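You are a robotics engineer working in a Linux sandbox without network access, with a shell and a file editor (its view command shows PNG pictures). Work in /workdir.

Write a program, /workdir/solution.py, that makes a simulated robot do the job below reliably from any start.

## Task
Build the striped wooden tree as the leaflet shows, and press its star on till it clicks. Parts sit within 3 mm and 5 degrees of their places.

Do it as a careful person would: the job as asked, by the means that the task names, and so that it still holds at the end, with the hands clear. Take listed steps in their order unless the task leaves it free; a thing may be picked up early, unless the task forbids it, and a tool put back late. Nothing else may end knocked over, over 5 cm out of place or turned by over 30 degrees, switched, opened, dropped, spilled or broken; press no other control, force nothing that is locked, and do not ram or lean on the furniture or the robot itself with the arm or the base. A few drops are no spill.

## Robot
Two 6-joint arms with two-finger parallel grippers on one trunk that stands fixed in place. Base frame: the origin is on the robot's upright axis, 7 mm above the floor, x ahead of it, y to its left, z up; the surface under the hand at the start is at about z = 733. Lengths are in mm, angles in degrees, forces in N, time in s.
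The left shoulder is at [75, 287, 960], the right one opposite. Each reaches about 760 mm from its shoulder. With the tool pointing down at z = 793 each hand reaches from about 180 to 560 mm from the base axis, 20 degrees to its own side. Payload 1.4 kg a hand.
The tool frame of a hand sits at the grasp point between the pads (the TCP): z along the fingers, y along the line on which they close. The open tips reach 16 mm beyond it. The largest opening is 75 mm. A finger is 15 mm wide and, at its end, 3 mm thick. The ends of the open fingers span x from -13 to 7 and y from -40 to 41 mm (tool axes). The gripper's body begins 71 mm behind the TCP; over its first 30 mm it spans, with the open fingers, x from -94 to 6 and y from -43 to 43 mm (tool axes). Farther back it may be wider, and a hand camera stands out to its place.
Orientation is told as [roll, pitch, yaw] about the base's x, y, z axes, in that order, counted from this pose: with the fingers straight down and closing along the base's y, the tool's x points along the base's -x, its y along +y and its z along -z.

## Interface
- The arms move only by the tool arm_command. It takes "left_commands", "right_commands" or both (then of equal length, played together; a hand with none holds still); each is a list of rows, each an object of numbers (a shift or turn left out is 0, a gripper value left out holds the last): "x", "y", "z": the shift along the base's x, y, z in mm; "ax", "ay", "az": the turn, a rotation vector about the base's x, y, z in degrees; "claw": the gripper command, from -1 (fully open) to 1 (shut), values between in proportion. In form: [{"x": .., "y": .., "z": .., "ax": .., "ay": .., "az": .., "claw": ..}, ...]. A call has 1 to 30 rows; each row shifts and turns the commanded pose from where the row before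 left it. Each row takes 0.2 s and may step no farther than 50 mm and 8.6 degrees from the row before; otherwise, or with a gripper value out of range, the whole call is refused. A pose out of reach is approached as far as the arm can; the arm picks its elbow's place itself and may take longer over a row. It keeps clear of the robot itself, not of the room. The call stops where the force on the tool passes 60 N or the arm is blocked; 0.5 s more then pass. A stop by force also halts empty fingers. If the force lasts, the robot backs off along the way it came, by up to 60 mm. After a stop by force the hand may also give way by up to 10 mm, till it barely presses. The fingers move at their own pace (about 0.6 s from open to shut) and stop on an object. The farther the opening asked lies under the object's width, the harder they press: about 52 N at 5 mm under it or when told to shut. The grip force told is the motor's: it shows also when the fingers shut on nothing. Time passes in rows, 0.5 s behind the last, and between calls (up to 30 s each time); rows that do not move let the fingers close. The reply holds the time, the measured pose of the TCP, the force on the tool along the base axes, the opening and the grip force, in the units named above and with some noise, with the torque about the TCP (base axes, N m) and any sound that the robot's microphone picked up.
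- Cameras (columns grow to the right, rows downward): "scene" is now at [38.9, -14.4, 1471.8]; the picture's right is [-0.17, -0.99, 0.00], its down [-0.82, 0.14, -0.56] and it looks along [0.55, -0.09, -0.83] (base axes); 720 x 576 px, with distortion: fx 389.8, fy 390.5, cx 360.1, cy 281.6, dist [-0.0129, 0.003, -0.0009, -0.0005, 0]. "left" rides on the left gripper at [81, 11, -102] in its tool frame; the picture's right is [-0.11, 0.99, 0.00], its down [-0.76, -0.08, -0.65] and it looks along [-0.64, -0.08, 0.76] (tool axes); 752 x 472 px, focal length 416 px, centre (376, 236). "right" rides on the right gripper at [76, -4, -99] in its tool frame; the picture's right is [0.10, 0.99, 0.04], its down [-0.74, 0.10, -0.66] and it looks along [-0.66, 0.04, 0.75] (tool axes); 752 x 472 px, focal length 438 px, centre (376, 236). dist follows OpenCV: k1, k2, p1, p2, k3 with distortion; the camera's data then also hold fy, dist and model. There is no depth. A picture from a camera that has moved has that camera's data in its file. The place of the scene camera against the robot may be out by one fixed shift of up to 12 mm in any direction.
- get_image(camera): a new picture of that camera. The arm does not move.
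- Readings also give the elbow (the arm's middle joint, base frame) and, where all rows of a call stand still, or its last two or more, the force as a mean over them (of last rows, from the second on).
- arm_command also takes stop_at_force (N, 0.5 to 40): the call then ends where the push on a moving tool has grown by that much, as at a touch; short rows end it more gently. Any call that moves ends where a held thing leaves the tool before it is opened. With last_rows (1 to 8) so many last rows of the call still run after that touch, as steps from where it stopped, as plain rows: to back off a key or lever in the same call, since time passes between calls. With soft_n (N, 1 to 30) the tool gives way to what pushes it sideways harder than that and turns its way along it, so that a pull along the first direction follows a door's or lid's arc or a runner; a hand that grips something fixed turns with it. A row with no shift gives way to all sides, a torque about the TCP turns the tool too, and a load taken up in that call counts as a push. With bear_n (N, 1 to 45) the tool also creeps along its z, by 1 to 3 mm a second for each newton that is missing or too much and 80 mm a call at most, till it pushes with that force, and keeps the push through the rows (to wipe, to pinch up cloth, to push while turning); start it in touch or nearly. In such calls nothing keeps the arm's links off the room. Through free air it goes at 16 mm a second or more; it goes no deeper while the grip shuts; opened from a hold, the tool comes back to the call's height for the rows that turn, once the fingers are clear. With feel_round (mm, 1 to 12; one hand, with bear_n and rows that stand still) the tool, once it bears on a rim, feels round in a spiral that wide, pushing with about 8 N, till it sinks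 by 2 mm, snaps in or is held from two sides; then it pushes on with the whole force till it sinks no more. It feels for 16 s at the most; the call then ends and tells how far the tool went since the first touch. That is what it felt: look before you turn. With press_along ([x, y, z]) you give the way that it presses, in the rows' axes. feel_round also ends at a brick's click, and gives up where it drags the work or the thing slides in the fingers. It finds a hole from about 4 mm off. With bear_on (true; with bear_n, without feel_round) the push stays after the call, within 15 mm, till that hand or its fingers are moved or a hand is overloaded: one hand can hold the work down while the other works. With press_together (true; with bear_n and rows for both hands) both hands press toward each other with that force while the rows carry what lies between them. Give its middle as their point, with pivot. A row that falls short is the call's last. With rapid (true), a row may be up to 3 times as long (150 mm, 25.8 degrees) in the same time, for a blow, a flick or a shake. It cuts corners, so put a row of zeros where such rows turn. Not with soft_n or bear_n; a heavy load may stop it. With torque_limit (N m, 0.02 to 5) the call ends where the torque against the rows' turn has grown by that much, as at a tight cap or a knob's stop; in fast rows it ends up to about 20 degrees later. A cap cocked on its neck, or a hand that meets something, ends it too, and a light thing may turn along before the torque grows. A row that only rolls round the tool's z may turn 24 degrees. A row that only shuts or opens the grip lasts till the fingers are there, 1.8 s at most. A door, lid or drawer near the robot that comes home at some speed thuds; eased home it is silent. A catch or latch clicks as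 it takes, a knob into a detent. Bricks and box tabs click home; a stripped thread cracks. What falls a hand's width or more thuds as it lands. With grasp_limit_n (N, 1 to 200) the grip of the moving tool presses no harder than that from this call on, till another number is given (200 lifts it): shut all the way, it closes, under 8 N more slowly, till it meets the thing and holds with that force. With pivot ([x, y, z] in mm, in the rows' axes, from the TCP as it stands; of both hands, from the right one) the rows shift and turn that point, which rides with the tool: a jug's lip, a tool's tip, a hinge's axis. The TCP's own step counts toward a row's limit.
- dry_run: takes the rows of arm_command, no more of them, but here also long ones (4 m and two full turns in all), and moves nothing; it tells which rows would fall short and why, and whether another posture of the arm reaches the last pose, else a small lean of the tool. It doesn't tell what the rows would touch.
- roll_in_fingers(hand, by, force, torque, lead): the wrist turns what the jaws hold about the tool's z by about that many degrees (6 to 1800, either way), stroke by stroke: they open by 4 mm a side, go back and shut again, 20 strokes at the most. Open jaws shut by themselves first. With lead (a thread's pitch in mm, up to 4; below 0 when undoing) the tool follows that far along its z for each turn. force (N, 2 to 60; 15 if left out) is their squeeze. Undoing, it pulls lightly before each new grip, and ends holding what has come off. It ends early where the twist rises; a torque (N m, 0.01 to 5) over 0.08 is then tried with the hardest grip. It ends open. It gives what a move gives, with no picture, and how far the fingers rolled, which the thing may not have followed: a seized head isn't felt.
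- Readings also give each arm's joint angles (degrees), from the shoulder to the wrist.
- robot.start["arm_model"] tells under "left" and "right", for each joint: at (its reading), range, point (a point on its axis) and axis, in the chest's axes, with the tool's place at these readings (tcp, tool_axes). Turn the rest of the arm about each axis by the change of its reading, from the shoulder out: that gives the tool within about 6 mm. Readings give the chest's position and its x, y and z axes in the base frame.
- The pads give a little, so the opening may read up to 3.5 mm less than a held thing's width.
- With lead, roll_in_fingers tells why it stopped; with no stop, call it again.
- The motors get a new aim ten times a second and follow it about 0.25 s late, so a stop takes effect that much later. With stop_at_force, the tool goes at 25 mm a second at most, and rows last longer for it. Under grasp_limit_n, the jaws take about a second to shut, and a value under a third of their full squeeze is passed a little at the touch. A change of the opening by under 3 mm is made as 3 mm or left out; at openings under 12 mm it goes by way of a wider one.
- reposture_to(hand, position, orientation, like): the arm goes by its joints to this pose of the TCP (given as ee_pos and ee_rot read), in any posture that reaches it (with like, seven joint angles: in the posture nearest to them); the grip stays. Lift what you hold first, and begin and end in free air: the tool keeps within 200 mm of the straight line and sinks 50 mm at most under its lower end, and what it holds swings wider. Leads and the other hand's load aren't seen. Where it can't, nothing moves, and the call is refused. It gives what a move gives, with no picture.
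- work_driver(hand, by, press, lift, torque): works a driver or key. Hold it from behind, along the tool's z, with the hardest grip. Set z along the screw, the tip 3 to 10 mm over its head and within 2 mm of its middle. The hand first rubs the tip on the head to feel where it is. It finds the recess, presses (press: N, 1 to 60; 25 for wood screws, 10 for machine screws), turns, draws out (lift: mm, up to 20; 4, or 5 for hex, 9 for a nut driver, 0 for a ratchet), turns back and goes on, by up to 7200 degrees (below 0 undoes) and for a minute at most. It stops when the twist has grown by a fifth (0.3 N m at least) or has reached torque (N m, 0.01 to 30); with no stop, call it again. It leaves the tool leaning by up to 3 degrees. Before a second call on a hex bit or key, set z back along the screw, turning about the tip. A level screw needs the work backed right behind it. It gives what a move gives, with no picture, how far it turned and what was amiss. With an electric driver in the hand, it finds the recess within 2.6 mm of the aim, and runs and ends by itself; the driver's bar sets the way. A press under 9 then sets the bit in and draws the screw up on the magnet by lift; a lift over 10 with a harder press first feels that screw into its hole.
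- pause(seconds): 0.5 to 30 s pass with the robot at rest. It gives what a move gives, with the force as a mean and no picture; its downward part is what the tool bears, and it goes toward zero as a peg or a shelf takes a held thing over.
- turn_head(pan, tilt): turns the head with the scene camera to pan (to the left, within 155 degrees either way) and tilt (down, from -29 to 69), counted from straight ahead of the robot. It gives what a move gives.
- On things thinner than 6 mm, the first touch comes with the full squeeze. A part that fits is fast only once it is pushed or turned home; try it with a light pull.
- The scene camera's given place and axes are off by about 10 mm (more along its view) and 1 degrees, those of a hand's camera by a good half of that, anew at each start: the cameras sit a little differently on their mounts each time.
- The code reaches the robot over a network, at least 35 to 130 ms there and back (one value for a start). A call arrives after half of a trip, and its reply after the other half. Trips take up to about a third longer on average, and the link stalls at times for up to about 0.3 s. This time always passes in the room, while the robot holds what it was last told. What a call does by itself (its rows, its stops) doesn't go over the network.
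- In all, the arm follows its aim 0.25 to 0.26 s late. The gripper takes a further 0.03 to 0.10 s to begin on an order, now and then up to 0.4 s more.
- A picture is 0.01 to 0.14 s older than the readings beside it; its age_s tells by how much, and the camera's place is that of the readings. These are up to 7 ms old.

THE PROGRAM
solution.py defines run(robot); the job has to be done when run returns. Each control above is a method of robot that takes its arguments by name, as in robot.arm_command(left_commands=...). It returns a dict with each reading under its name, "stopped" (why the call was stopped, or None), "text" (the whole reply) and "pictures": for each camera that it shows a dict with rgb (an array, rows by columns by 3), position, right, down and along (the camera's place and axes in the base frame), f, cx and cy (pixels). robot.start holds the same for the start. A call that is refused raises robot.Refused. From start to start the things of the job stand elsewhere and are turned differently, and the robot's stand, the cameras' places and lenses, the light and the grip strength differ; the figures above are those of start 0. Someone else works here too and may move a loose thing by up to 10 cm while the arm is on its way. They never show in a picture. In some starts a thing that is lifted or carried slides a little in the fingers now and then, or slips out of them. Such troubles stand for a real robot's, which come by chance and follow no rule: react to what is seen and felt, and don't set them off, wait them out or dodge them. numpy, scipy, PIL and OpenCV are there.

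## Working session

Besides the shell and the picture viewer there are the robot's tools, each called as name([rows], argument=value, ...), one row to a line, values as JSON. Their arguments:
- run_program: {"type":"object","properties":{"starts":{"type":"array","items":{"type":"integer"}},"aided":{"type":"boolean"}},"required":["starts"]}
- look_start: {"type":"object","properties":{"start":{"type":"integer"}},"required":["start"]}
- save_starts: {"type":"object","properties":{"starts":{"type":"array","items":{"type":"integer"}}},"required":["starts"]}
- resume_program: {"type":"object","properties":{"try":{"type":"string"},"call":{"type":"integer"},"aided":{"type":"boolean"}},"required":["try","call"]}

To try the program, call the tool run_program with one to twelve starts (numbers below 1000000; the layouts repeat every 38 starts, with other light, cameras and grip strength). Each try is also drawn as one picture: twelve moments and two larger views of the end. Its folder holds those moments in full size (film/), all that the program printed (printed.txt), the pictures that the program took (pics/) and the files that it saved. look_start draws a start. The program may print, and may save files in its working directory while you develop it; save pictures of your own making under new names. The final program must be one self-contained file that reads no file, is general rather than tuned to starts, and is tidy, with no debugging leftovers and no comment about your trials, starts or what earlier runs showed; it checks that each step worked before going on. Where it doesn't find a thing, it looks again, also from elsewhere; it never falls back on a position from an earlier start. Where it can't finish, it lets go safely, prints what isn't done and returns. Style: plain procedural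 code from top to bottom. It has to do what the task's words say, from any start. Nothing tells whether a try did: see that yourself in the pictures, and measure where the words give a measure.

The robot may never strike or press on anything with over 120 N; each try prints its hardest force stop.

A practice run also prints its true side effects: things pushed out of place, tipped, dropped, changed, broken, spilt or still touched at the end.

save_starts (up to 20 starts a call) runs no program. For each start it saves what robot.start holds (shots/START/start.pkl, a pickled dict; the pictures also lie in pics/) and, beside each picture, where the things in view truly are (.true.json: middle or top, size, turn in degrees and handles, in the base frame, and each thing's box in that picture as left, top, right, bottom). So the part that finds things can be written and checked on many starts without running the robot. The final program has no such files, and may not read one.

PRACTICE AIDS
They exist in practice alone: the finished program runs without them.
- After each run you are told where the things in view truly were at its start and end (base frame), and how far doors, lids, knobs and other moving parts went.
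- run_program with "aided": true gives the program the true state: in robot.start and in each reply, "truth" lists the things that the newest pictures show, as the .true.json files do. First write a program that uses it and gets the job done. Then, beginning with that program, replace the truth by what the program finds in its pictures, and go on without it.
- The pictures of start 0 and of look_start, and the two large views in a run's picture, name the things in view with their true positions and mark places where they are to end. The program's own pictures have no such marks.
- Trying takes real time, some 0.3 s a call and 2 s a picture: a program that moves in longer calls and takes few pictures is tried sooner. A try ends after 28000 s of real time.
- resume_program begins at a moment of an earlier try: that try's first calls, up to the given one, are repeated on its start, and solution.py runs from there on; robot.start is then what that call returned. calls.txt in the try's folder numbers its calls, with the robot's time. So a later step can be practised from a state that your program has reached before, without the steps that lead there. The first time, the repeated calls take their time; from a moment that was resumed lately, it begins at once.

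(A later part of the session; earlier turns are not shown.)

```bash
cd /workdir && ls . dev src && wc -l src/*.py && cat src/f_plan.py src/f_qgrasp.py
```

```text
.:
dev
pics
runs
shots
solution.py
src
start0

dev:
a.png
arm.py
b.png
ba.py
c.png
c1.py
col0.py
col1.py
crop.py
ed.py
fing.py
fing2.py
fits.py
hook.py
joints.py
joints2.py
k0.py
k1.py
kin.py
lib0.py
lib1.py
load.py
log.sh
m0.png
m12.png
m24.png
m36.png
mk.sh
mont.py
pp2.pkl
pp7.pkl
pp9.pkl
probe.py
raw.py
replay.py
replay.txt
shapes0.py
startcams.pkl
survey.py
t1.py
t10.py
t11.py
t2.py
t3.py
t4.py
t5.py
t6.py
t7.py
t9.py
trace.py
tt2.pkl
tt7.pkl
tt9.pkl
vis0.py
x_drop.py
x_resync.py

src:
a_geom.py
b_shapes.py
c_arm.py
d_filter.py
e_vision.py
f_plan.py
f_qgrasp.py
g_move.py
h_task.py
  105 src/a_geom.py
   75 src/b_shapes.py
   98 src/c_arm.py
  163 src/d_filter.py
  496 src/e_vision.py
  147 src/f_plan.py
  208 src/f_qgrasp.py
  139 src/g_move.py
  438 src/h_task.py
 1869 total


# ---------------------------------------------------------------- keeping clear

HOVER = 30.0
BODY_MARGIN = 18
HARDEST_PUSH = 42
MOST_OFFERS, MOST_SETBACKS, MOST_STEPS = 3, 16, 36
REST = {"left": np.array([42.0, -12, 105, 77, 90, 0]), "right": np.array([-42.0, -12, 105, 77, 90, 0])}


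class Setback(Exception):
    """A step did not work; the hands are freed, the table is looked over, and the step begins again."""


def box_round(frame, corners):
    return frame @ pose((corners.min(0) + corners.max(0)) / 2), np.ptp(corners, axis=0) / 2


def part_boxes(world, name):
    shape = SHAPES[name]
    return [box_round(where(world, name), body * world.scale)
            for body in (shape.bodies if name == "foot" else [shape.corners])]


def room_boxes(world, table_top):
    """The table, the robot's platform, the leaflet, and whatever lies beyond the board's ends."""
    deep, wide = BOARD_HALF * world.scale
    board = world.board @ shift(z=world.level)
    return [box_round(board, grid((-900, 900), (-1200, 1200), (-300, table_top))), box_round(np.eye(4), PLATFORM),
            box_round(board @ shift(deep + 45) @ spin(Y, 20), grid((0, 300), (-350, 350), (0, 290))),
            box_round(board, grid((-80, 400), (wide + 70, wide + 400), (0, 100))),
            box_round(board, grid((-80, 400), (-wide - 70, -wide - 400), (0, 100)))]


def box_gaps(points, box):
    beyond = abs(carried(inverse(box[0]), points)) - box[1]
    return length(np.maximum(beyond, 0)) + np.minimum(beyond.max(-1), 0)


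def part_points(world, name):
    """Points along the edges of a part and of what rides on it, in its own frame."""
    points = [np.linspace(a, b, int(length(b - a) / 14) + 2) * world.scale for a, b in SHAPES[name].edges[:, :2]]
    points += [carried(world.nodes[rider].pose, part_points(world, rider)) for rider in riders(world, name)]
    return np.unique(np.vstack(points).round(1), axis=0)


def least_gaps(frames, on_tool, boxes, overhang, first=0):
    """For each posture, the least gap between boxes and an arm's balls, counted from the given one on."""
    rough, radii = link_balls(frames, ROUGH_HAND)
    result = np.full(len(rough), 60.0)
    for box in boxes:
        near = (box_gaps(rough, box) - radii)[:, first:].min(1) < result + overhang
        if near.any():
            middles, sizes = link_balls([frame[near] for frame in frames], on_tool)
            result[near] = np.minimum(result[near], (box_gaps(middles, box) - sizes)[:, first:].min(1))
    return result


def clearance(world, hand, postures, opening, ignored=(), laden=False, both_arms=True):
    """For each posture, how near the arm (if laden, with what it holds) comes to anything."""
    held = riders(world, hand)
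    bare = hand_balls(opening, world.nodes[hand + " camera"].pose)
    load = [np.pad(carried(world.nodes[name].pose, part_points(world, name)), ((0, 0), (0, 1)))
            for name in held if laden]
    ignored = [*ignored, *held, *(rider for name in held for rider in riders(world, name))]
    boxes = room_boxes(world, -8 if "table" in ignored else 0)
    boxes += [box for name in known_parts(world) if name not in ignored for box in part_boxes(world, name)]
    padded_camera = bare[-1] + [0, 0, 0, 8]
    gaps = [least_gaps(true_links(world, hand, postures), np.vstack([bare, padded_camera, *load]),
                       boxes, 200 if load else 25)]
    # The robot keeps clear of itself by its readings, and with a margin.
    frames = links(hand, postures)
    body = [box_round(np.eye(4), corners) for corners in (PLATFORM, MAST, SHOULDER[hand] + ARM_BASE)]
    gaps.append(least_gaps(frames, bare, body, 25, 4) - BODY_MARGIN)
    if both_arms:
        middles, radii = link_balls(frames, ROUGH_HAND)
        others = link_balls(links(OTHER[hand], world.arms[OTHER[hand]].joints), ROUGH_HAND)[0]
        gaps.append((length(middles[:, :, None] - others) - radii[:, None] - radii).min((1, 2)) - 10)
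    return np.min(gaps, 0)


def strides(postures, others):
    """Roughly how far the hand travels between postures."""
    return length((postures - others) * [7, 7, 6, 4, 3, 2])


def route(world, hand, goal):
    """Postures that lead from where the arm is to the goal, well clear of everything on the way."""
    arm = world.arms[hand]
    ends = np.array([arm.joints, goal])
    stations = [ends]
    for end, tool in zip(ends, true_links(world, hand, ends)[-1]):
        ways = grid((0, 50, -50, -130), (0, 50, 110, 185, 215, 260))[1:]
        for back in (unit(tool[:2, 3] - SHOULDER[hand][:2]), -unit(tool[:2, X])):
            stations.append(readings_for(world, hand, shift(*np.outer(back, ways[:, 0]), ways[:, 1]) @ tool))
        stations += [[[end[0], *high, roll] for roll in (0, end[5])] for high in ((-12, 90, 75, 90), (-30, 100, 65, 90))]
    stations = np.vstack(stations)
    gaps = clearance(world, hand, stations, arm.opening, laden=True)
    if gaps[1] < -5 or joint_room(goal) < 0:
        raise Setback(f"the {hand} arm has no room where it is to go")
    stations = np.vstack([ends, stations[2:][(gaps[2:] > 12) & (joint_room(stations[2:]) > 3)]])
    costs = strides(stations[:, None], stations) + 60
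    if riders(world, hand):  # carry low and over the board
        places = carried(inverse(world.board), true_links(world, hand, stations)[-1][:, :3, 3])
        costs += 3 * length(np.maximum(abs(places) - [*BOARD_HALF - 40, places[:2, Z].max()], 0))
    checked = set()
    while True:
        total, before = dijkstra(costs, indices=1, return_predecessors=True)
        if np.isinf(total[0]):
            raise Setback(f"the {hand} arm has no clear way")
        path = [0]
        while path[-1] != 1:
            path.append(before[path[-1]])
        for i, j in [leg for leg in zip(path, path[1:]) if leg not in checked]:
            postures = np.linspace(stations[i], stations[j], int(costs[i, j] / 18))
            wanted = (np.minimum(gaps[:2], 0.6 * gaps[:2]) - 1 + 0.08 * strides(postures[:, None], ends)).min(1)
            if (clearance(world, hand, postures, arm.opening, laden=True) < np.minimum(wanted, 25)).any():
                costs[i, j] = costs[j, i] = np.inf
                break
            checked.add((i, j))
        else:
            return stations[path[1:]]


def viewpoint(world, hand, target, heading, tilt, distance, through=25.0, freedom=180):
    """A posture from which the hand's camera sees the target past its fingers, about as wished."""
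    lens = world.nodes[hand + " camera"].pose[:3, 3]
    turn, lean, zoom = grid(np.linspace(-freedom, freedom, 13), (-25, -15, -7, 0, 7, 15, 25), (0.85, 1, 1.2, 1.4, 1.7)).T
    seen = lens + np.outer(distance * zoom, unit(np.array([0, 0, through]) - lens))
    postures = readings_for(
        world, hand, pose(target) @ spin(Z, heading + turn) @ spin(Y, -tilt - lean) @ DOWN @ shift(*-seen.T))
    costs = abs(turn) / 30 + abs(lean) / 10 + abs(zoom - 1) * 5 + cramp(world, hand, postures, WIDEST, 15, 40)
    if not np.isfinite(costs.min()):
        raise Setback(f"the {hand} hand finds no place to look from")
    return postures[costs.argmin()]


def cramp(world, hand, postures, opening, least, ample, **options):
    """A cost for postures near their joints' limits or near things; infinite where they won't do."""
    room = joint_room(postures)
    costs = np.full(len(postures), np.inf)
    if (room > 4).any():
        gaps = clearance(world, hand, postures[room > 4], opening, **options)
        costs[room > 4] = np.where(gaps > least, 3 * ramp(gaps, ample, least) ** 2, np.inf)
    costs += world.dice.uniform(0, min(world.setbacks, 3), len(costs))  # after a setback, try it another way
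    return costs + ramp(room, 12, 4) + 3 * ramp(postures[:, 2], 65, 32) ** 2


# ---------------------------------------------------------------- choosing grasps and places

# Turns and leans by which the hand may meet a part askew, the mildest first.
ASKEW = [grid([0], [0]), grid((-18, 18), [0]), grid((-35, 35), [0]), grid((-20, 0, 20), (-12, 12)),
         grid((-45, -25, 0, 25, 45), (-20, 20))]
HOPELESS = 60


def upright(world, name):
    return tilt_of(where(world, name)) < 35


def loose_parts(world):
    return [name for name in ORDER if name in riders(world, None)]


def next_part(world):
    return next((name for name in ORDER if name not in riders(world, "foot")), None)


def grasps_for(world, name, turn=0, lean=0):
    """Poses of the tool in a part's frame, with the pads at two of the faces that stand upright."""
    top = where(world, name)[Z, :3]
    top = np.sign(top) * (abs(top) == abs(top).max())
    along = np.eye(3)[Z if top[X] or (name == "star" and top[Y]) else X]
    axes = np.c_[along, np.cross(top, along), top]
    long, _, high = abs(SHAPES[name].size @ axes) * world.scale
    resting = pose((0, 0, SHAPES[name].size[Z] * world.scale / 2), axes) @ shift(z=-high / 2)
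    sides, tilts = (0, 180), (-28, -20, -10, 0, 10, 20, 28, 35, 41, 46)
    if name == "foot":
        sides, spots, tilts, height = (0, 90, 180, 270), [0], (0, 15, 30, 45, 60), high - 20
    elif name == "star":
        spots, height = ([0], STAR_MIDDLE * world.scale - 2) if top[Z] else ([13 * world.scale], 10.5)
    elif name == "trunk":
        sides, spots, tilts, height = (0, 90, 180, 270), (-10, 0, 10), tilts + (50, 53), high - 4
    else:
        spots = np.linspace(-1, 1, 5) * max(long / 2 - 20 - abs(turn) / 3, 4)
        height = 12.5 if top[Z] > 0 else high - 1.5
    side, spot, tilt = grid(sides, spots, tilts).T
    spot = spot * np.where(side % 180, 0.5, np.cos(np.radians(side)))
    return (resting @ spin(Z, side) @ shift(spot, 0, height + abs(lean) / 5) @ spin(Z, turn) @ spin(X, lean)
            @ spin(Y, -tilt) @ DOWN @ shift(z=-8))


def grip_width(world, name, grasp):
    """How wide a part is between the pads."""
    size = {"foot": [13.5, 6.6, 0], "star": [SHAPES["star"].size[X], STAR_THICKNESS, 0]}.get(name, SHAPES[name].size)
    return np.take(size, abs(grasp[..., :3, Y]).argmax(-1)) * world.scale


def seat_of(world, name):
    """The height at which a part sits on the foot."""
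    return world.scale * (PLATE_HEIGHT + sum(SHAPES[lower].size[Z] for lower in ORDER[:ORDER.index(name)]))


def lowest_hold(world, hand, name, grasps):
    """How far down the post a part can be led before the post's top would meet the hand."""
    balls = hand_balls(WIDEST, world.nodes[hand + " camera"].pose)
    middles, radii = carried(grasps, balls[:, :3]), balls[:, 3]
    over = (abs(middles[..., X]) < 12 + radii) & (abs(middles[..., Y]) < 9 + radii)
    roof = np.where(over, middles[..., Z] - radii, np.inf).min(-1)
    return np.maximum(seat_of(world, name), POST_TOP * world.scale - roof + 3)


def threading(world, hand, name, grasps):
    """For each way round and each grasp, the cost of leading the part down the post."""
    low = lowest_hold(world, hand, name, grasps)
    costs = [sum(cramp(world, hand, readings_for(world, hand, where(world, "foot") @ shift(z=z) @ spin(Z, way) @ grasps),
                       45, 2, 8, ignored=["foot", name] + riders(world, "foot"), both_arms=False)
                 for z in (POST_TOP * world.scale + HOVER, low)) for way in (0, 180)]
    from_above = (grasps[:, Z, Z] < -0.4) & (abs(grasps[:, Z, Y]) < 0.1)
    return np.where(from_above, np.array(costs) + ((low - seat_of(world, name)) / 25) ** 1.5, np.inf)


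def backed_off(tool, distance=65):
    """Where the tool waits over a grasp."""
    return shift(*np.moveaxis(distance * unit([0, 0, 2] - tool[..., :3, Z]), -1, 0)) @ tool


def reaching(world, hand, name, tools, opening):
    """For each tool pose at a part, the cost of coming down to it with open fingers."""
    return sum(cramp(world, hand, readings_for(world, hand, at), opening, least, ample, both_arms=False,
                     ignored=[name, "table"])
               for at, least, ample in ((tools, 3, 14), (backed_off(tools), 6, 20)))


def swings_free(world, name, approaches, grasps):
    """Whether a part that is met askew touches nothing as the closing fingers turn it square."""
    frame, steps = where(world, name), [step_between(np.eye(4), swing) for swing in approaches @ inverse(grasps)]
    return np.all([free_room(world, name, np.array([nudged(frame, share * step) for step in steps]))[0] > 4
                   for share in (0.4, 0.8, 1.15)], 0)


def best_grasp(world, name, onward, askew=ASKEW):
    """The best way to take a part, given the cost of what each hand is to do with each grasp; or None."""
    grasps = grasps_for(world, name)
    after = {hand: onward(hand, grasps) for hand in HANDS}
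    for level, slants in enumerate(askew):
        plans = []
        for hand, (turn, lean) in itertools.product(HANDS, slants):
            usable = np.flatnonzero(np.isfinite(after[hand]))
            if len(usable):
                approaches = grasps_for(world, name, turn, lean)[usable]
                openings = np.minimum(grip_width(world, name, grasps[usable]) + 20 + abs(turn) / 2, WIDEST)
                costs = reaching(world, hand, name, where(world, name) @ approaches, openings.max())
                costs += after[hand][usable] + 3 * level
                if level and np.isfinite(costs).any():
                    costs[~swings_free(world, name, approaches, grasps[usable])] = np.inf
                i = costs.argmin()
                plans.append(SimpleNamespace(name=name, hand=hand, grasp=approaches[i], opening=openings[i],
                                             width=grip_width(world, name, grasps[usable[i]]), cost=costs[i]))
        if any(np.isfinite(plan.cost) for plan in plans):
            return min(plans, key=lambda plan: plan.cost)
    return None


def direct_grasp(world, name):
    """A way to take a part so that it can go straight onto the post."""
    return best_grasp(world, name, lambda hand, grasps: threading(world, hand, name, grasps).min(0), ASKEW[:1])


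def effort(world, name):
    """How hard it is to get a part from where it lies onto the post."""
    plan = direct_grasp(world, name) or best_grasp(world, name, lambda _, grasps: np.full(len(grasps), 15.0))
    return plan.cost if plan else HOPELESS


def free_room(world, name, places):
    """For each place of a part, how far it would lie from the other things and from the board's rim."""
    points = part_points(world, name)
    points = points[points[:, Z] < 70]
    rim = (BOARD_HALF * world.scale - abs(carried(inverse(world.board) @ places, points)[..., :2])).min((1, 2))
    if name == "foot":
        points = np.vstack([points, part_points(world, SLATS[0]) + [0, 0, seat_of(world, SLATS[0])]])
    boxes = [box for other in known_parts(world) if other not in [name] + riders(world, name)
             for box in part_boxes(world, other)]
    if world.peg is not None:
        boxes.append(box_round(world.board @ world.peg, grid((-24, 24), (-24, 24), (0, 10))))
    gaps = [box_gaps(carried(places, points), box).min(1) for box in boxes]
    return np.min(gaps + [np.full(len(places), 200)], 0), rim


def free_places(world, name):
    """Different free places on the board for a part, the likeliest first; the foot's suit both hands."""
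    if name == "foot":
        x, y, yaw = grid(range(300, 531, 10), range(-120, 121, 10), range(-36, 37, 12)).T
        reach = np.hypot(x - SHOULDER["left"][X], abs(y) + SHOULDER["left"][Y])
        costs = np.maximum(reach - 440, 0) / 30 + ramp(x, 360, 300) + abs(yaw) / 20
    else:
        x, y, side, yaw = grid(range(270, 581, 20), range(-460, 461, 20), (-1, 1), (-30, 0, 30)).T
        away = np.c_[x - SHOULDER["left"][X], y - side * SHOULDER["left"][Y]]
        costs = abs(length(away) - 410) / 60 + abs(yaw) / 40 + length(np.c_[x, y] - where(world, name)[:2, 3]) / 200
        yaw = yaw + np.degrees(np.arctan2(away[:, Y], away[:, X]))
    places = shift(x, y, world.level) @ spin(Z, yaw)
    gaps, rim = free_room(world, name, places)
    costs = np.where((gaps > 9) & (rim > 5), costs + 4 * ramp(gaps, 55, 9) ** 2, np.inf)
    chosen = []
    while len(chosen) < 14 and np.isfinite(costs.min()):
        i = costs.argmin()
        chosen.append(i)
        costs[np.hypot(np.hypot(x - x[i], y - y[i]), yaw - yaw[i]) < (40 if name == "foot" else 70)] = np.inf
    return places[chosen]


def effort_after(world, name, place):
    """The effort that a part at this place leaves: for the foot that of the whole tree, else of the next steps."""
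    future = copy.copy(world)
    future.nodes = copy.deepcopy(world.nodes)
    future.nodes[name].parent, future.nodes[name].pose = None, place
    if name != "foot":
        return sum(effort(future, part) for part in loose_parts(future) if part in (name, next_part(world)))
    total = 0
    for part in ORDER:
        total += effort(future, part) if part in loose_parts(future) else 0
        future.nodes[part].parent, future.nodes[part].pose = "foot", shift(z=seat_of(world, part))
    return total


def places_for(world, name):
    """Places for a part, each with its cost."""
    places = free_places(world, name)
    return places, np.array([rank / 3 + effort_after(world, name, place) for rank, place in enumerate(places)])


def setting_down(world, hand, name, grasps, places, costs):
    """For each grasp, the least cost of setting a part down and the part's pose then.

    A slat that can't be set upright is let go on a long edge, so that it tips over one face further."""
    needed = np.select([grasps[:, Z, Z] > 0.6, abs(grasps[:, Z, Y]) > 0.7], [113, 36], 0) * (name in SLATS)
    poses, totals = [], []
    for (place, cost), way, roll in itertools.product(zip(places, costs), (0, 180), {*needed, *-needed}):
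        poses.append(place @ spin(Z, way) @ shift(z=-world.level) @ lying(world, name, spin(X, roll)))
        tools = poses[-1] @ grasps
        usable = (tools[:, Z, Z] < -0.25) & (needed == abs(roll))
        totals.append(np.full(len(grasps), np.inf))
        if usable.any():
            opening = grip_width(world, name, grasps[usable]).max() + (6 if roll else 14)
            totals[-1][usable] = cost + reaching(world, hand, name, tools[usable], opening)
    if not poses:
        raise Setback(f"there is no free place for the {name} part")
    return np.min(totals, 0) + 6 * abs(grasps[:, X, Z]) * (needed > 0), np.array(poses)[np.argmin(totals, 0)]


def moving_grasp(world, name, places):
    """A way to take a part so that it can be set down at one of the places."""
    return best_grasp(world, name, lambda hand, grasps: setting_down(world, hand, name, grasps, *places)[0])
```

```bash
cd /workdir && cat src/g_move.py
```

```text
# ---------------------------------------------------------------- moving soft arms

# How far each joint trails its command while it slides, and how far a short push must lead to move it at all:
# the first row for falling angles, the second for rising ones. Both are learnt further on the way.
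DRAG = np.array([[-0.4, -1.2, -1.0, -1.0, -1.0, -0.9], [0.4, 0.7, 0.6, 1.0, 1.0, 0.9]])
STICK = np.array([[-0.4, -1.6, -1.3, -1.0, -0.8, -0.6], [0.4, 1.3, 1.0, 1.0, 0.8, 0.6]])
PUSH_YIELD = np.array([0.55, 0.8, 0.8, 0.75, 0.75, 0.75])
JOINTS = np.arange(6)
FULL_SQUEEZE, LIGHT_SQUEEZE = 200, 9


def take_in(world, reply):
    world.reply = reply
    world.clicked |= world.offered == "star" and any(sound in str(reply.get("heard")) for sound in ("snap", "click"))
    for hand, arm in world.arms.items():
        note_joints(world, hand, joints_for(hand, read_pose(reply, hand)))
        arm.opening = reply[hand + "_grip_width"]


def lead_for(hand, postures, point, force):
    """How far the joints' commands must lead so that a point on the tool pushes upward with a force (N)."""
    frames = links(hand, postures)
    place = (frames[-1] @ pose(point))[..., :3, 3]
    levers = [sense * np.cross(frame[..., :3, axis], place - frame[..., :3, 3])[..., Z]
              for frame, (_, axis, sense, _) in zip(frames, CHAIN)]
    return np.degrees(force * np.stack(levers, -1) / 1000 / STIFFNESS)


def regain_aim(world, hand):
    """After a row fell short, the commanded pose is known only roughly; this sets it to the measured one."""
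    arm, reply = world.arms[hand], world.reply
    with contextlib.suppress(world.robot.Refused):
        take_in(world, world.robot.reposture_to(hand=hand, position=reply[hand + "_ee_pos"],
                                                orientation=reply[hand + "_ee_rot"], like=reply[hand + "_joint angles"]))
        arm.aim, arm.adrift = read_pose(reply, hand), False


def off_platform(world, hand, tools):
    """Commanded poses, shifted ahead where their lead would bring them too near the robot's platform."""
    balls = hand_balls(world.arms[hand].opening, world.nodes[hand + " camera"].pose)
    gaps = box_gaps(carried(tools, balls[:, :3]), box_round(np.eye(4), PLATFORM)) - balls[:, 3]
    return shift(np.maximum(BODY_MARGIN - 1 - gaps.min(1), 0)) @ tools


def send(world, hand, aims, opening=None, **options):
    """Commands one posture to a row, bearing the weight of what is held. A call that ends early is a setback."""
    arm, aims, rows = world.arms[hand], np.array(aims), []
    if arm.adrift:
        regain_aim(world, hand)
    for name in [part for held in riders(world, hand) for part in [held] + riders(world, held)]:
        aims = aims + lead_for(hand, aims, seen_from(world, hand, name)[0][:3, 3], SHAPES[name].weight)
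    for tool in off_platform(world, hand, links(hand, aims)[-1]):
        way, arm.aim = way_between(arm.aim, tool), tool
        count = int(max(length(way[:3]) / 48, length(way[3:]) / 8.3)) + 1
        rows += [dict(zip(("x", "y", "z", "ax", "ay", "az"), (way / count).tolist())) for _ in range(count)]
    if opening is not None:
        rows[0]["claw"] = float(np.clip(1 - 2 * opening / WIDEST, -1, 1))
    for first in range(0, len(rows), 30):
        take_in(world, world.robot.arm_command(**{hand + "_commands": rows[first:first + 30]}, **options))
        if world.reply["stopped"]:
            for each in HANDS:
                world.arms[each].aim = read_pose(world.reply, each)
            raise Setback(world.reply["stopped"].split(";")[0])
        if "out of reach" in world.reply["text"]:
            arm.aim, arm.adrift = read_pose(world.reply, hand), True
            raise Setback(f"the {hand} arm fell short")


def slack(arm):
    """The command at which no joint is pulled either way."""
    return arm.joints + DRAG.mean(0)


def set_fingers(world, hand, opening, squeeze=FULL_SQUEEZE):
    send(world, hand, [slack(world.arms[hand])] * (4 if squeeze == FULL_SQUEEZE else 8), opening, grasp_limit_n=squeeze)


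def glide(world, hand, postures, stride):
    """Moves through postures with a soft start and stop, leading each joint by its friction."""
    arm = world.arms[hand]
    postures = np.vstack([arm.joints, postures])
    gone = np.r_[0, np.cumsum(strides(postures[1:], postures[:-1]))]
    shares = (1 - np.cos(np.linspace(0, np.pi, int(gone[-1] / stride + gone[-1] ** 0.5 / 6) + 3))) / 2
    path = np.array([np.interp(shares * gone[-1], gone, angles) for angles in postures.T]).T
    ahead = path[np.minimum(np.arange(len(path) - 1) + 2, len(path) - 1)] - path[np.maximum(np.arange(len(path) - 1) - 1, 0)]
    rising = (ahead > 0).astype(int)
    moving = ramp(abs(ahead), 0.02, 0.15)
    aims = path[1:] + moving * arm.drag[rising, JOINTS] + (1 - moving) * DRAG.mean(0)
    send(world, hand, np.vstack([aims, aims[-1]]))
    arm.drag[rising[-1], JOINTS] += 0.2 * np.clip(path[-1] - arm.joints, -0.6, 0.6) * (abs(path[-1] - path[0]) > 3)


def go(world, hand, goal, opening=None):
    """Brings an arm to a posture by a clear way."""
    if opening is not None and abs(world.arms[hand].opening - opening) > 3:
        set_fingers(world, hand, opening)
    if strides(world.arms[hand].joints, goal) > 15:
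        for station in route(world, hand, goal):
            glide(world, hand, station, 35 if riders(world, hand) else 50)


def slide(world, hand, tool, stride=12, start=None):
    """Moves the tool along a straight line, from where it is unless told otherwise."""
    start = where(world, hand) if start is None else start
    step = step_between(start, tool)
    postures = readings_for(world, hand, np.array([nudged(start, step * share) for share in np.linspace(0.1, 1, 10)]))
    if joint_room(postures).min() < -1:
        raise Setback(f"the {hand} arm can't reach that far")
    glide(world, hand, postures, stride)


def push_joints(world, hand, wanted):
    """Turns joints by small angles with one short push."""
    arm = world.arms[hand]
    before, rising, moving = arm.joints, (wanted > 0).astype(int), abs(wanted) > 0.04
    aim = np.where(moving, before + arm.stick[rising, JOINTS] + wanted / PUSH_YIELD, slack(arm))
    send(world, hand, [aim, aim, slack(arm) + wanted + 0.3 * moving * (DRAG - DRAG.mean(0))[rising, JOINTS]])
    arm.stick[rising, JOINTS] += moving * np.clip(before + wanted - arm.joints, -0.4, 0.4) * 0.6
    arm.stick = np.clip(arm.stick / STICK, 0.3, 2.5) * STICK


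def settle(world, hand, name, goal, tolerance):
    """Nudges the hand, or the part it holds, to a pose; the two big joints stick, so they are spared if possible."""
    tolerance = np.asarray(tolerance)
    for _ in range(10):
        frame = where(world, name)
        miss = way_between(frame, goal) / tolerance
        if abs(miss).max() < 1:
            return True
        effect = twists(pose(-frame[:3, 3])) @ joint_twists(true_links(world, hand, world.arms[hand].joints))
        effect /= tolerance[:, None]
        for used in ([1, 0, 0, 1, 1, 1], [1, 1, 0, 1, 1, 1], [1, 0, 1, 1, 1, 1], [1] * 6):
            wanted = np.linalg.lstsq(np.vstack([effect * used, 0.15 * np.eye(6)]), np.pad(miss, (0, 6)), rcond=None)[0]
            if abs(miss - effect @ wanted).max() < 0.85:
                break
        push_joints(world, hand, np.clip(wanted, -3, 3))
    return False
```

```bash
cd /workdir && cat src/h_task.py | head -330
```

```text
# ---------------------------------------------------------------- looking

DISTINCT_FIRST = ["green", "teal", "blue", "purple", "red", "pink", "star", "orange", "foot", "trunk", "cream"]


def look(world, camera):
    """Takes a picture and corrects the state by every part in it; view.seen tells which were as expected."""
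    view = take_view(world, camera)
    if view is None:
        raise Setback(f"the {camera} camera doesn't see the board")
    names = [name for name in DISTINCT_FIRST if name in known_parts(world)]
    view.seen = {name: follow(world, view, name) for name in names}
    if any(view.seen.values()):
        view.seen.update({name: follow(world, view, name) for name in names if view.seen[name] is False})
    if any(view.seen[name] for name in riders(world, "foot")):
        view.seen["foot"] = True
    return view


def look_from(world, hand, posture):
    go(world, hand, posture, WIDEST)
    send(world, hand, [slack(world.arms[hand])])
    return look(world, hand)


def look_at(world, hand, name):
    """Makes sure of a loose part's place with a hand's camera, also if it was moved a little."""
    loosen(world, name, [3, 3, 0.3, 0, 0, 3])
    if name in world.doubted:
        forget(world, name)
    view = look(world, hand)
    if view.seen.get(name, False) is False and not search(world, view, name):
        forget(world, name)
        raise Setback(f"the {name} part is not where it was")


def forget(world, name):
    """A part has to be found anew; the foot is kept clear of at its old place till then."""
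    world.missing.add(name)
    if name != "foot":
        world.nodes[name].parent = world.nodes[name].pose = None


def find_missing(world, view):
    for name in [name for name in DISTINCT_FIRST if name in world.missing]:
        if not (name == world.offered and sits_on_tree(world, view, name)):
            search(world, view, name)
    if world.peg is None and world.calibrated and "star" not in world.missing:
        world.peg = inverse(world.board) @ where(world, "star")


def sits_on_tree(world, view, name):
    """Whether a part shows in its place on the post. It is then part of the tree, the star only once it has clicked."""
    perched = name == "star" and not world.clicked
    assume(world, name, "foot", shift(z=seat_of(world, name) + 6 * perched), [0.5, 0.5, 1 + 3 * perched, 0.7, 0.7, 2.5])
    if not follow(world, view, name):
        forget(world, name)
        return False
    world.missing.discard(name)
    if perched:
        hand_over(world, name, None)
    return True


def rest(world, hand):
    go(world, hand, REST[hand])
    if world.arms[hand].opening < WIDEST - 3:
        set_fingers(world, hand, WIDEST)


def survey(world):
    """Looks over the table with the empty hands out of the way, and finds the parts that were moved."""
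    for hand in sorted(HANDS, key=lambda hand: -strides(world.arms[hand].joints, REST[hand])):
        if not riders(world, hand):
            rest(world, hand)
    view = look(world, "scene")
    moved = [name for name in riders(world, None) if view.seen[name] is False]
    if "foot" in moved or world.stand is None:
        find_board(world, view)
    for name in moved:
        search(world, view, name)
    find_missing(world, view)


def bearing(hand, point):
    away = point[:2] - SHOULDER[hand][:2]
    return np.degrees(np.arctan2(away[Y], away[X]))


def look_over(world, hand, point, turn=0, tilt=0):
    """A picture of a spot on the table from well above it."""
    distance = 420 if "foot" in world.missing else 300
    return look_from(world, hand, viewpoint(
        world, hand, np.r_[point[:2], world.level], bearing(hand, point) + turn, tilt, distance, 35, 90))


def scan(world, name):
    """Looks for a part all over the board and round it with the hands' cameras."""
    spots = carried(world.board, grid((130, -110), (0, -190, -380, 190, 380), [0]))
    for spot in spots:
        hand = HANDS[int(spot[Y] < 0)]
        with contextlib.suppress(Setback):
            rest(world, OTHER[hand])
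            find_missing(world, look_over(world, hand, spot, tilt=-10))
        if name not in world.missing:
            return
    world.setbacks += 4
    raise Setback(f"the {name} part can't be found")


def calibrate(world):
    """Shows the parts to each hand's camera from several sides, so that the filter learns the arms' errors."""
    for hand in HANDS:
        places = np.array([where(world, name)[:2, 3] for name in known_parts(world)])
        nearest = places[length(places - SHOULDER[hand][:2] * [1, 0.6] - [330, 0]).argsort()[:4]]
        for point, turn, tilt in zip(nearest, (0, 50, -50, 0), (-10, -5, -5, 15)):
            find_missing(world, look_over(world, hand, (point + nearest.mean(0)) / 2, turn, tilt))
        rest(world, hand)
    world.calibrated = True


# ---------------------------------------------------------------- taking and putting down

def approach(world, hand, name, grasp, opening):
    """Brings the tool, step by step and looking each time, to a pose on a loose part."""
    middle = middle_of(world, name, where(world, name))
    heading = yaw_of(where(world, name) @ grasp @ DOWN)
    go(world, hand, viewpoint(world, hand, middle, heading, 0, 240 + SHAPES[name].size[Z] / 2), WIDEST)
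    send(world, hand, [slack(world.arms[hand])])
    for close in (False, True):
        planned = where(world, name)
        look_at(world, hand, name)
        tool = where(world, name) @ grasp
        if abs(way_between(planned, where(world, name))).max() > 10:
            raise Setback(f"the {name} part lies elsewhere than was thought")
        if close:
            slide(world, hand, shift(z=1) @ tool)
        else:
            go(world, hand, readings_for(world, hand, backed_off(tool)), opening)
    loosen(world, name, [2, 2, 0.3, 0, 0, 1])
    if look(world, hand).seen[name] is False:
        slide(world, hand, backed_off(where(world, hand)))
        raise Setback(f"the {name} part is not at the fingers")
    settle(world, hand, hand, where(world, name) @ grasp, [1.5, 1.5, 2, 2, 2, 2])


def pick(world, plan):
    """Takes a part and lifts it."""
    hand, name = plan.hand, plan.name
    approach(world, hand, name, plan.grasp, plan.opening)
    by_the_rays = name == "star" and not upright(world, name)
    set_fingers(world, hand, 0, LIGHT_SQUEEZE if by_the_rays else FULL_SQUEEZE)
    if not -5 < world.arms[hand].opening - plan.width < 10:
        set_fingers(world, hand, max(plan.opening, world.arms[hand].opening + 10))
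        slide(world, hand, backed_off(where(world, hand)))
        raise Setback(f"the fingers did not close on the {name} part")
    hand_over(world, name, hand)
    centre_in_fingers(world, name)
    world.offers = 0
    slide(world, hand, shift(z=50) @ where(world, hand))
    if not check_hold(world, hand, name):
        world.offers = MOST_OFFERS


def centre_in_fingers(world, name):
    """Closing pads turn a part's faces flat against them and push it to their middle."""
    node = world.nodes[name]
    across = node.pose[:3, abs(node.pose[Y, :3]).argmax()]
    squaring = Rotation.align_vectors([[0, np.sign(across[Y]), 0]], [across])[0].as_matrix()
    squared = shift(z=8) @ pose(axes=squaring) @ shift(z=-8) @ node.pose
    centred = shift(y=-middle_of(world, name, squared)[Y]) @ squared
    assume(world, name, node.parent, centred, [2.5, 0.7, 2, 1, 3, 1.3])


def check_hold(world, hand, name):
    """Sees that a part is still in the fingers, and tells whether it is clear how it sits there."""
    loosen(world, name, [1.5, 0.2, 1.5, 0.3, 2, 0.3], where(world, hand))
    view = look(world, hand)
    if world.arms[hand].opening < 2:
        raise Setback(f"the {name} part has slipped from the fingers")
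    if not view.seen[name]:
        loosen(world, name, [7, 2, 7, 5, 10, 5], where(world, hand))
        view.seen[name] = follow(world, view, name)
    return view.seen[name] is not False


def let_go(world, hand, name, gap=20):
    """Opens the fingers and backs away; a finger that lies under the part is first drawn out lengthwise."""
    hand_over(world, name, None)
    set_fingers(world, hand, world.arms[hand].opening + gap)
    if abs(where(world, hand)[Z, Y]) > 0.5:
        slide(world, hand, where(world, hand) @ shift(z=-25), 5)
    slide(world, hand, backed_off(where(world, hand), 45))


def put_down(world, hand, name, places):
    """Sets the held part down at the best of the places."""
    costs, poses = setting_down(world, hand, name, inverse(world.nodes[name].pose)[None], *places)
    if not np.isfinite(costs[0]):
        raise Setback(f"the {name} part can't be set down")
    go(world, hand, readings_for(world, hand, shift(z=45) @ poses[0] @ inverse(world.nodes[name].pose)))
    sure = check_hold(world, hand, name)
    slide(world, hand, poses[0] @ inverse(world.nodes[name].pose), 8)
    settle(world, hand, name, poses[0], [8, 8, 2, 3, 3, 5])
    frame = where(world, name)
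    let_go(world, hand, name, 14)
    lay(world, name, shift(*frame[:2, 3], world.level) @ spin(Z, yaw_of(frame)))
    if tilt_of(poses[0]) > 1 or not sure:
        forget(world, name)


def move(world, name, most=np.inf):
    """Moves a part to a better place, if that can be done at no more than the given cost."""
    places = places_for(world, name)
    plan = len(places[0]) and moving_grasp(world, name, places)
    if not plan or plan.cost > most:
        return False
    pick(world, plan)
    put_down(world, plan.hand, name, places)
    return True


def drag(world, name):
    """Draws a part that no grasp reaches over a free stretch, with the shut fingertips on its top."""
    frame = where(world, name)
    ways = [way for way in 70 * unit(free_places(world, name)[:, :2, 3] - frame[:2, 3])
            if free_room(world, name, shift(*np.outer(way, (0.3, 0.6, 0.9, 1.2))) @ frame)[0].min() > 10]
    if not ways or (name == "star" and upright(world, name)):
        return False
    top = np.r_[middle_of(world, name, frame)[:2], carried(frame, SHAPES[name].corners * world.scale)[:, Z].max() + 3]
    hand, way = HANDS[int(top[Y] < 0)], shift(*ways[0])
    turn, pitch, roll = grid(range(-45, 46, 15), range(-30, 66, 5), range(-105, 106, 15)).T
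    tools = pose(top) @ spin(Z, bearing(hand, top) + turn) @ spin(Y, -pitch) @ spin(Z, roll) @ DOWN @ shift(z=-17)
    costs = reaching(world, hand, name, tools, 0) + reaching(world, hand, name, way @ tools, 0) + abs(pitch) / 40
    if not np.isfinite(costs.min()):
        return False
    approach(world, hand, name, inverse(frame) @ tools[costs.argmin()], 0)
    pressing = shift(z=-18) @ tools[costs.argmin()]
    slide(world, hand, pressing)
    slide(world, hand, way @ pressing, 6, start=pressing)
    slide(world, hand, backed_off(where(world, hand), 45))
    forget(world, name)
    return True


def make_way(world, name):
    """Gets a part to where it can be taken: by moving it, or else a neighbour that is in the way."""
    distances = {other: length(where(world, other)[:2, 3] - where(world, name)[:2, 3]) for other in riders(world, None)}
    neighbours = [other for other in sorted(distances, key=distances.get)[1:] if distances[other] < 200]
    if not (move(world, name) or drag(world, name)
            or any(move(world, other, most) for most in (HOPELESS, np.inf) for other in neighbours)):
        raise Setback(f"the {name} part lies where it can't be taken")


# ---------------------------------------------------------------- building

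def watch_post(world, hand, name):
    """A posture in which the other hand's camera sees the held part and the top of the post from the side."""
    foot = where(world, "foot")
    ahead = (where(world, name) - where(world, hand))[:3, 3] * [0.4, 0.4, 0]
    heading = (yaw_of(foot) + 90) % 180 - 180 * (hand == "right")
    return viewpoint(world, OTHER[hand], foot[:3, 3] + ahead + [0, 0, POST_TOP * world.scale], heading, 40, 280, -15, 48)


def over_post(world, name, height):
    """The pose of a held part in line with the post, at a height above the foot's underside."""
    foot = where(world, "foot")
    return foot @ shift(z=height) @ spin(Z, 180 * (foot[:3, X] @ where(world, name)[:3, X] < 0))


def on_post(world, name):
    place = seen_from(world, "foot", name)[0][:3, 3]
    return max(length(place[:2]), 2) < min(POST_TOP * world.scale - place[Z], 6)


def watch(world, hand, name):
    """Measures the held part against the post with both hands' cameras."""
    loosen(world, "foot", [1, 1, 0.1, 0, 0, 1])
    sure = check_hold(world, hand, name)
    view = look(world, OTHER[hand])
    if not view.seen["foot"]:
        raise Setback("the foot is not where it was")
    if not (sure or view.seen[name]):
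        raise Setback(f"the {name} part does not sit in the fingers as it should")


def line_up(world, hand, name):
    """Brings the held part's hole just over the post."""
    top, grasp = POST_TOP * world.scale, inverse(world.nodes[name].pose)
    way = 180 * threading(world, hand, name, grasp[None]).argmin()
    go(world, hand, readings_for(world, hand, where(world, "foot") @ shift(z=top + HOVER) @ spin(Z, way) @ grasp))
    go(world, OTHER[hand], watch_post(world, hand, name))
    for _ in range(8):
        watch(world, hand, name)
        goal = over_post(world, name, top + 7)
        miss = way_between(where(world, name), goal)
        if length(miss[:2]) < 1.1 and abs(miss[Z]) < 5 and abs(miss[3:]).max() < 2:
            return
        if length(miss[:3]) > 8:
            slide(world, hand, goal @ inverse(world.nodes[name].pose), 8)
        settle(world, hand, name, goal, [0.6, 0.6, 3.5, 1.2, 1.2, 1.2])
    raise Setback(f"the {name} part does not come in line with the post")


def dip(world, hand, name, height):
    """Lowers the held part by the shoulder alone, which moves it straight down at the post's height."""
    lever = length(where(world, name)[:2, 3] - SHOULDER[hand][:2]) - 20
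    for _ in range(6):
        drop = seen_from(world, "foot", name)[0][Z, 3] - height
        if drop < 2:
            break
        push_joints(world, hand, np.eye(6)[1] * np.degrees(min(drop, 12) / lever))


def press_home(world, hand):
    """Pushes the star straight down, harder and harder till it has clicked, and eases off again."""
    arm = world.arms[hand]
    start, force = slack(arm), 0
    lead = lead_for(hand, arm.joints + arm.error, world.nodes["star"].pose[:3, 3], -1)
    while force < HARDEST_PUSH:
        home = world.clicked
        send(world, hand, start + np.outer(force + np.arange(1, 7), lead))
        force += 6
        if home:
            break
    send(world, hand, slack(arm) + np.outer(np.linspace(force, 0, 8), lead))
    if not world.clicked:
        raise Setback("the star did not click")
```

```bash
cd /workdir && cat src/h_task.py | tail -n +331
```

```text
def thread(world, hand, name):
    """Leads the held part onto the post and down it as far as the hand can follow; the star is pressed home."""
    world.offered, world.offers = name, world.offers + 1
    if on_post(world, name):
        go(world, OTHER[hand], watch_post(world, hand, name))
    else:
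        line_up(world, hand, name)
    dip(world, hand, name, POST_TOP * world.scale - 10)
    watch(world, hand, name)
    if not on_post(world, name):
        raise Setback(f"the {name} part did not go onto the post")
    if name == "star":
        press_home(world, hand)
    else:
        grasp = inverse(world.nodes[name].pose)
        slide(world, hand, over_post(world, name, lowest_hold(world, hand, name, grasp) + 1) @ grasp, 10)
    let_go(world, hand, name)
    forget(world, name)
    loosen(world, "foot", [3, 3, 0.1, 0, 0, 3])
    if not any(sits_on_tree(world, look(world, camera), name) for camera in (OTHER[hand], hand)):
        raise Setback(f"the {name} part does not show in its place")


def advance(world, name):
    """Does the next step toward getting a part onto the tree, whichever that is."""
    for hand in HANDS:
        for held in riders(world, hand):
            if (held == name and world.offers < MOST_OFFERS
                    and np.isfinite(threading(world, hand, name, inverse(world.nodes[name].pose)[None]).min())):
                return thread(world, hand, name)
            return put_down(world, hand, held, places_for(world, held))
    if "foot" in world.missing:
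        return scan(world, "foot")
    if not world.calibrated:
        return calibrate(world)
    if name in world.missing or (world.missing and world.stand is None and not world.setbacks):
        return scan(world, min(world.missing, key=ORDER.index))
    if world.stand is None or abs(way_between(world.stand, where(world, "foot"))[:2]).max() > 35:
        move(world, "foot", effort_after(world, "foot", where(world, "foot")) - 10)
        world.stand = where(world, "foot")
        return None
    plan = upright(world, name) and direct_grasp(world, name)
    return pick(world, plan) if plan else make_way(world, name)


def note_losses(world):
    """What has slipped from the fingers has to be found again."""
    for hand in HANDS:
        for name in riders(world, hand):
            send(world, hand, [slack(world.arms[hand])])
            if world.arms[hand].opening < 2:
                frame = where(world, name)
                lay(world, name, shift(*frame[:2, 3], world.level) @ spin(Z, yaw_of(frame)))
                forget(world, name)


def raise_arms(world):
    for hand in HANDS:
        raised = joints_for(hand, shift(z=50) @ world.arms[hand].aim)
        glide(world, hand, [np.clip(raised, LOWEST + 4, HIGHEST - 4), REST[hand]], 50)


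def add_part(world, name):
    """Works till a part is on the tree, and tells whether it is."""
    world.setbacks = steps = 0
    while steps < MOST_STEPS and world.setbacks < MOST_SETBACKS:
        steps += 1
        try:
            if world.board is None:
                raise_arms(world)
            if world.setbacks:
                note_losses(world)
            if world.setbacks or not any(riders(world, hand) for hand in HANDS):
                survey(world)
            if next_part(world) == name:
                advance(world, name)
        except (Setback, world.robot.Refused) as setback:
            print(f"Trying again: {setback}")
            world.setbacks += 1
        if next_part(world) != name:
            return True
    return False


def stand_clear(world):
    """Sets down what is still held and takes the hands away."""
    for hand in HANDS:
        for name in riders(world, hand):
            with contextlib.suppress(Setback):
                if not on_post(world, name) or name == "foot":
                    put_down(world, hand, name, places_for(world, name))
        with contextlib.suppress(Setback):
            for name in riders(world, hand):
                let_go(world, hand, name)
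            rest(world, hand)


def run(robot):
    world = new_world(robot)
    finished = all(add_part(world, name) for name in ORDER)
    if world.board is not None:
        stand_clear(world)
    if finished:
        print("The tree is built and its star has clicked on.")
    else:
        print("Not done; not on the tree:", ", ".join(ORDER[ORDER.index(next_part(world)):]))
```

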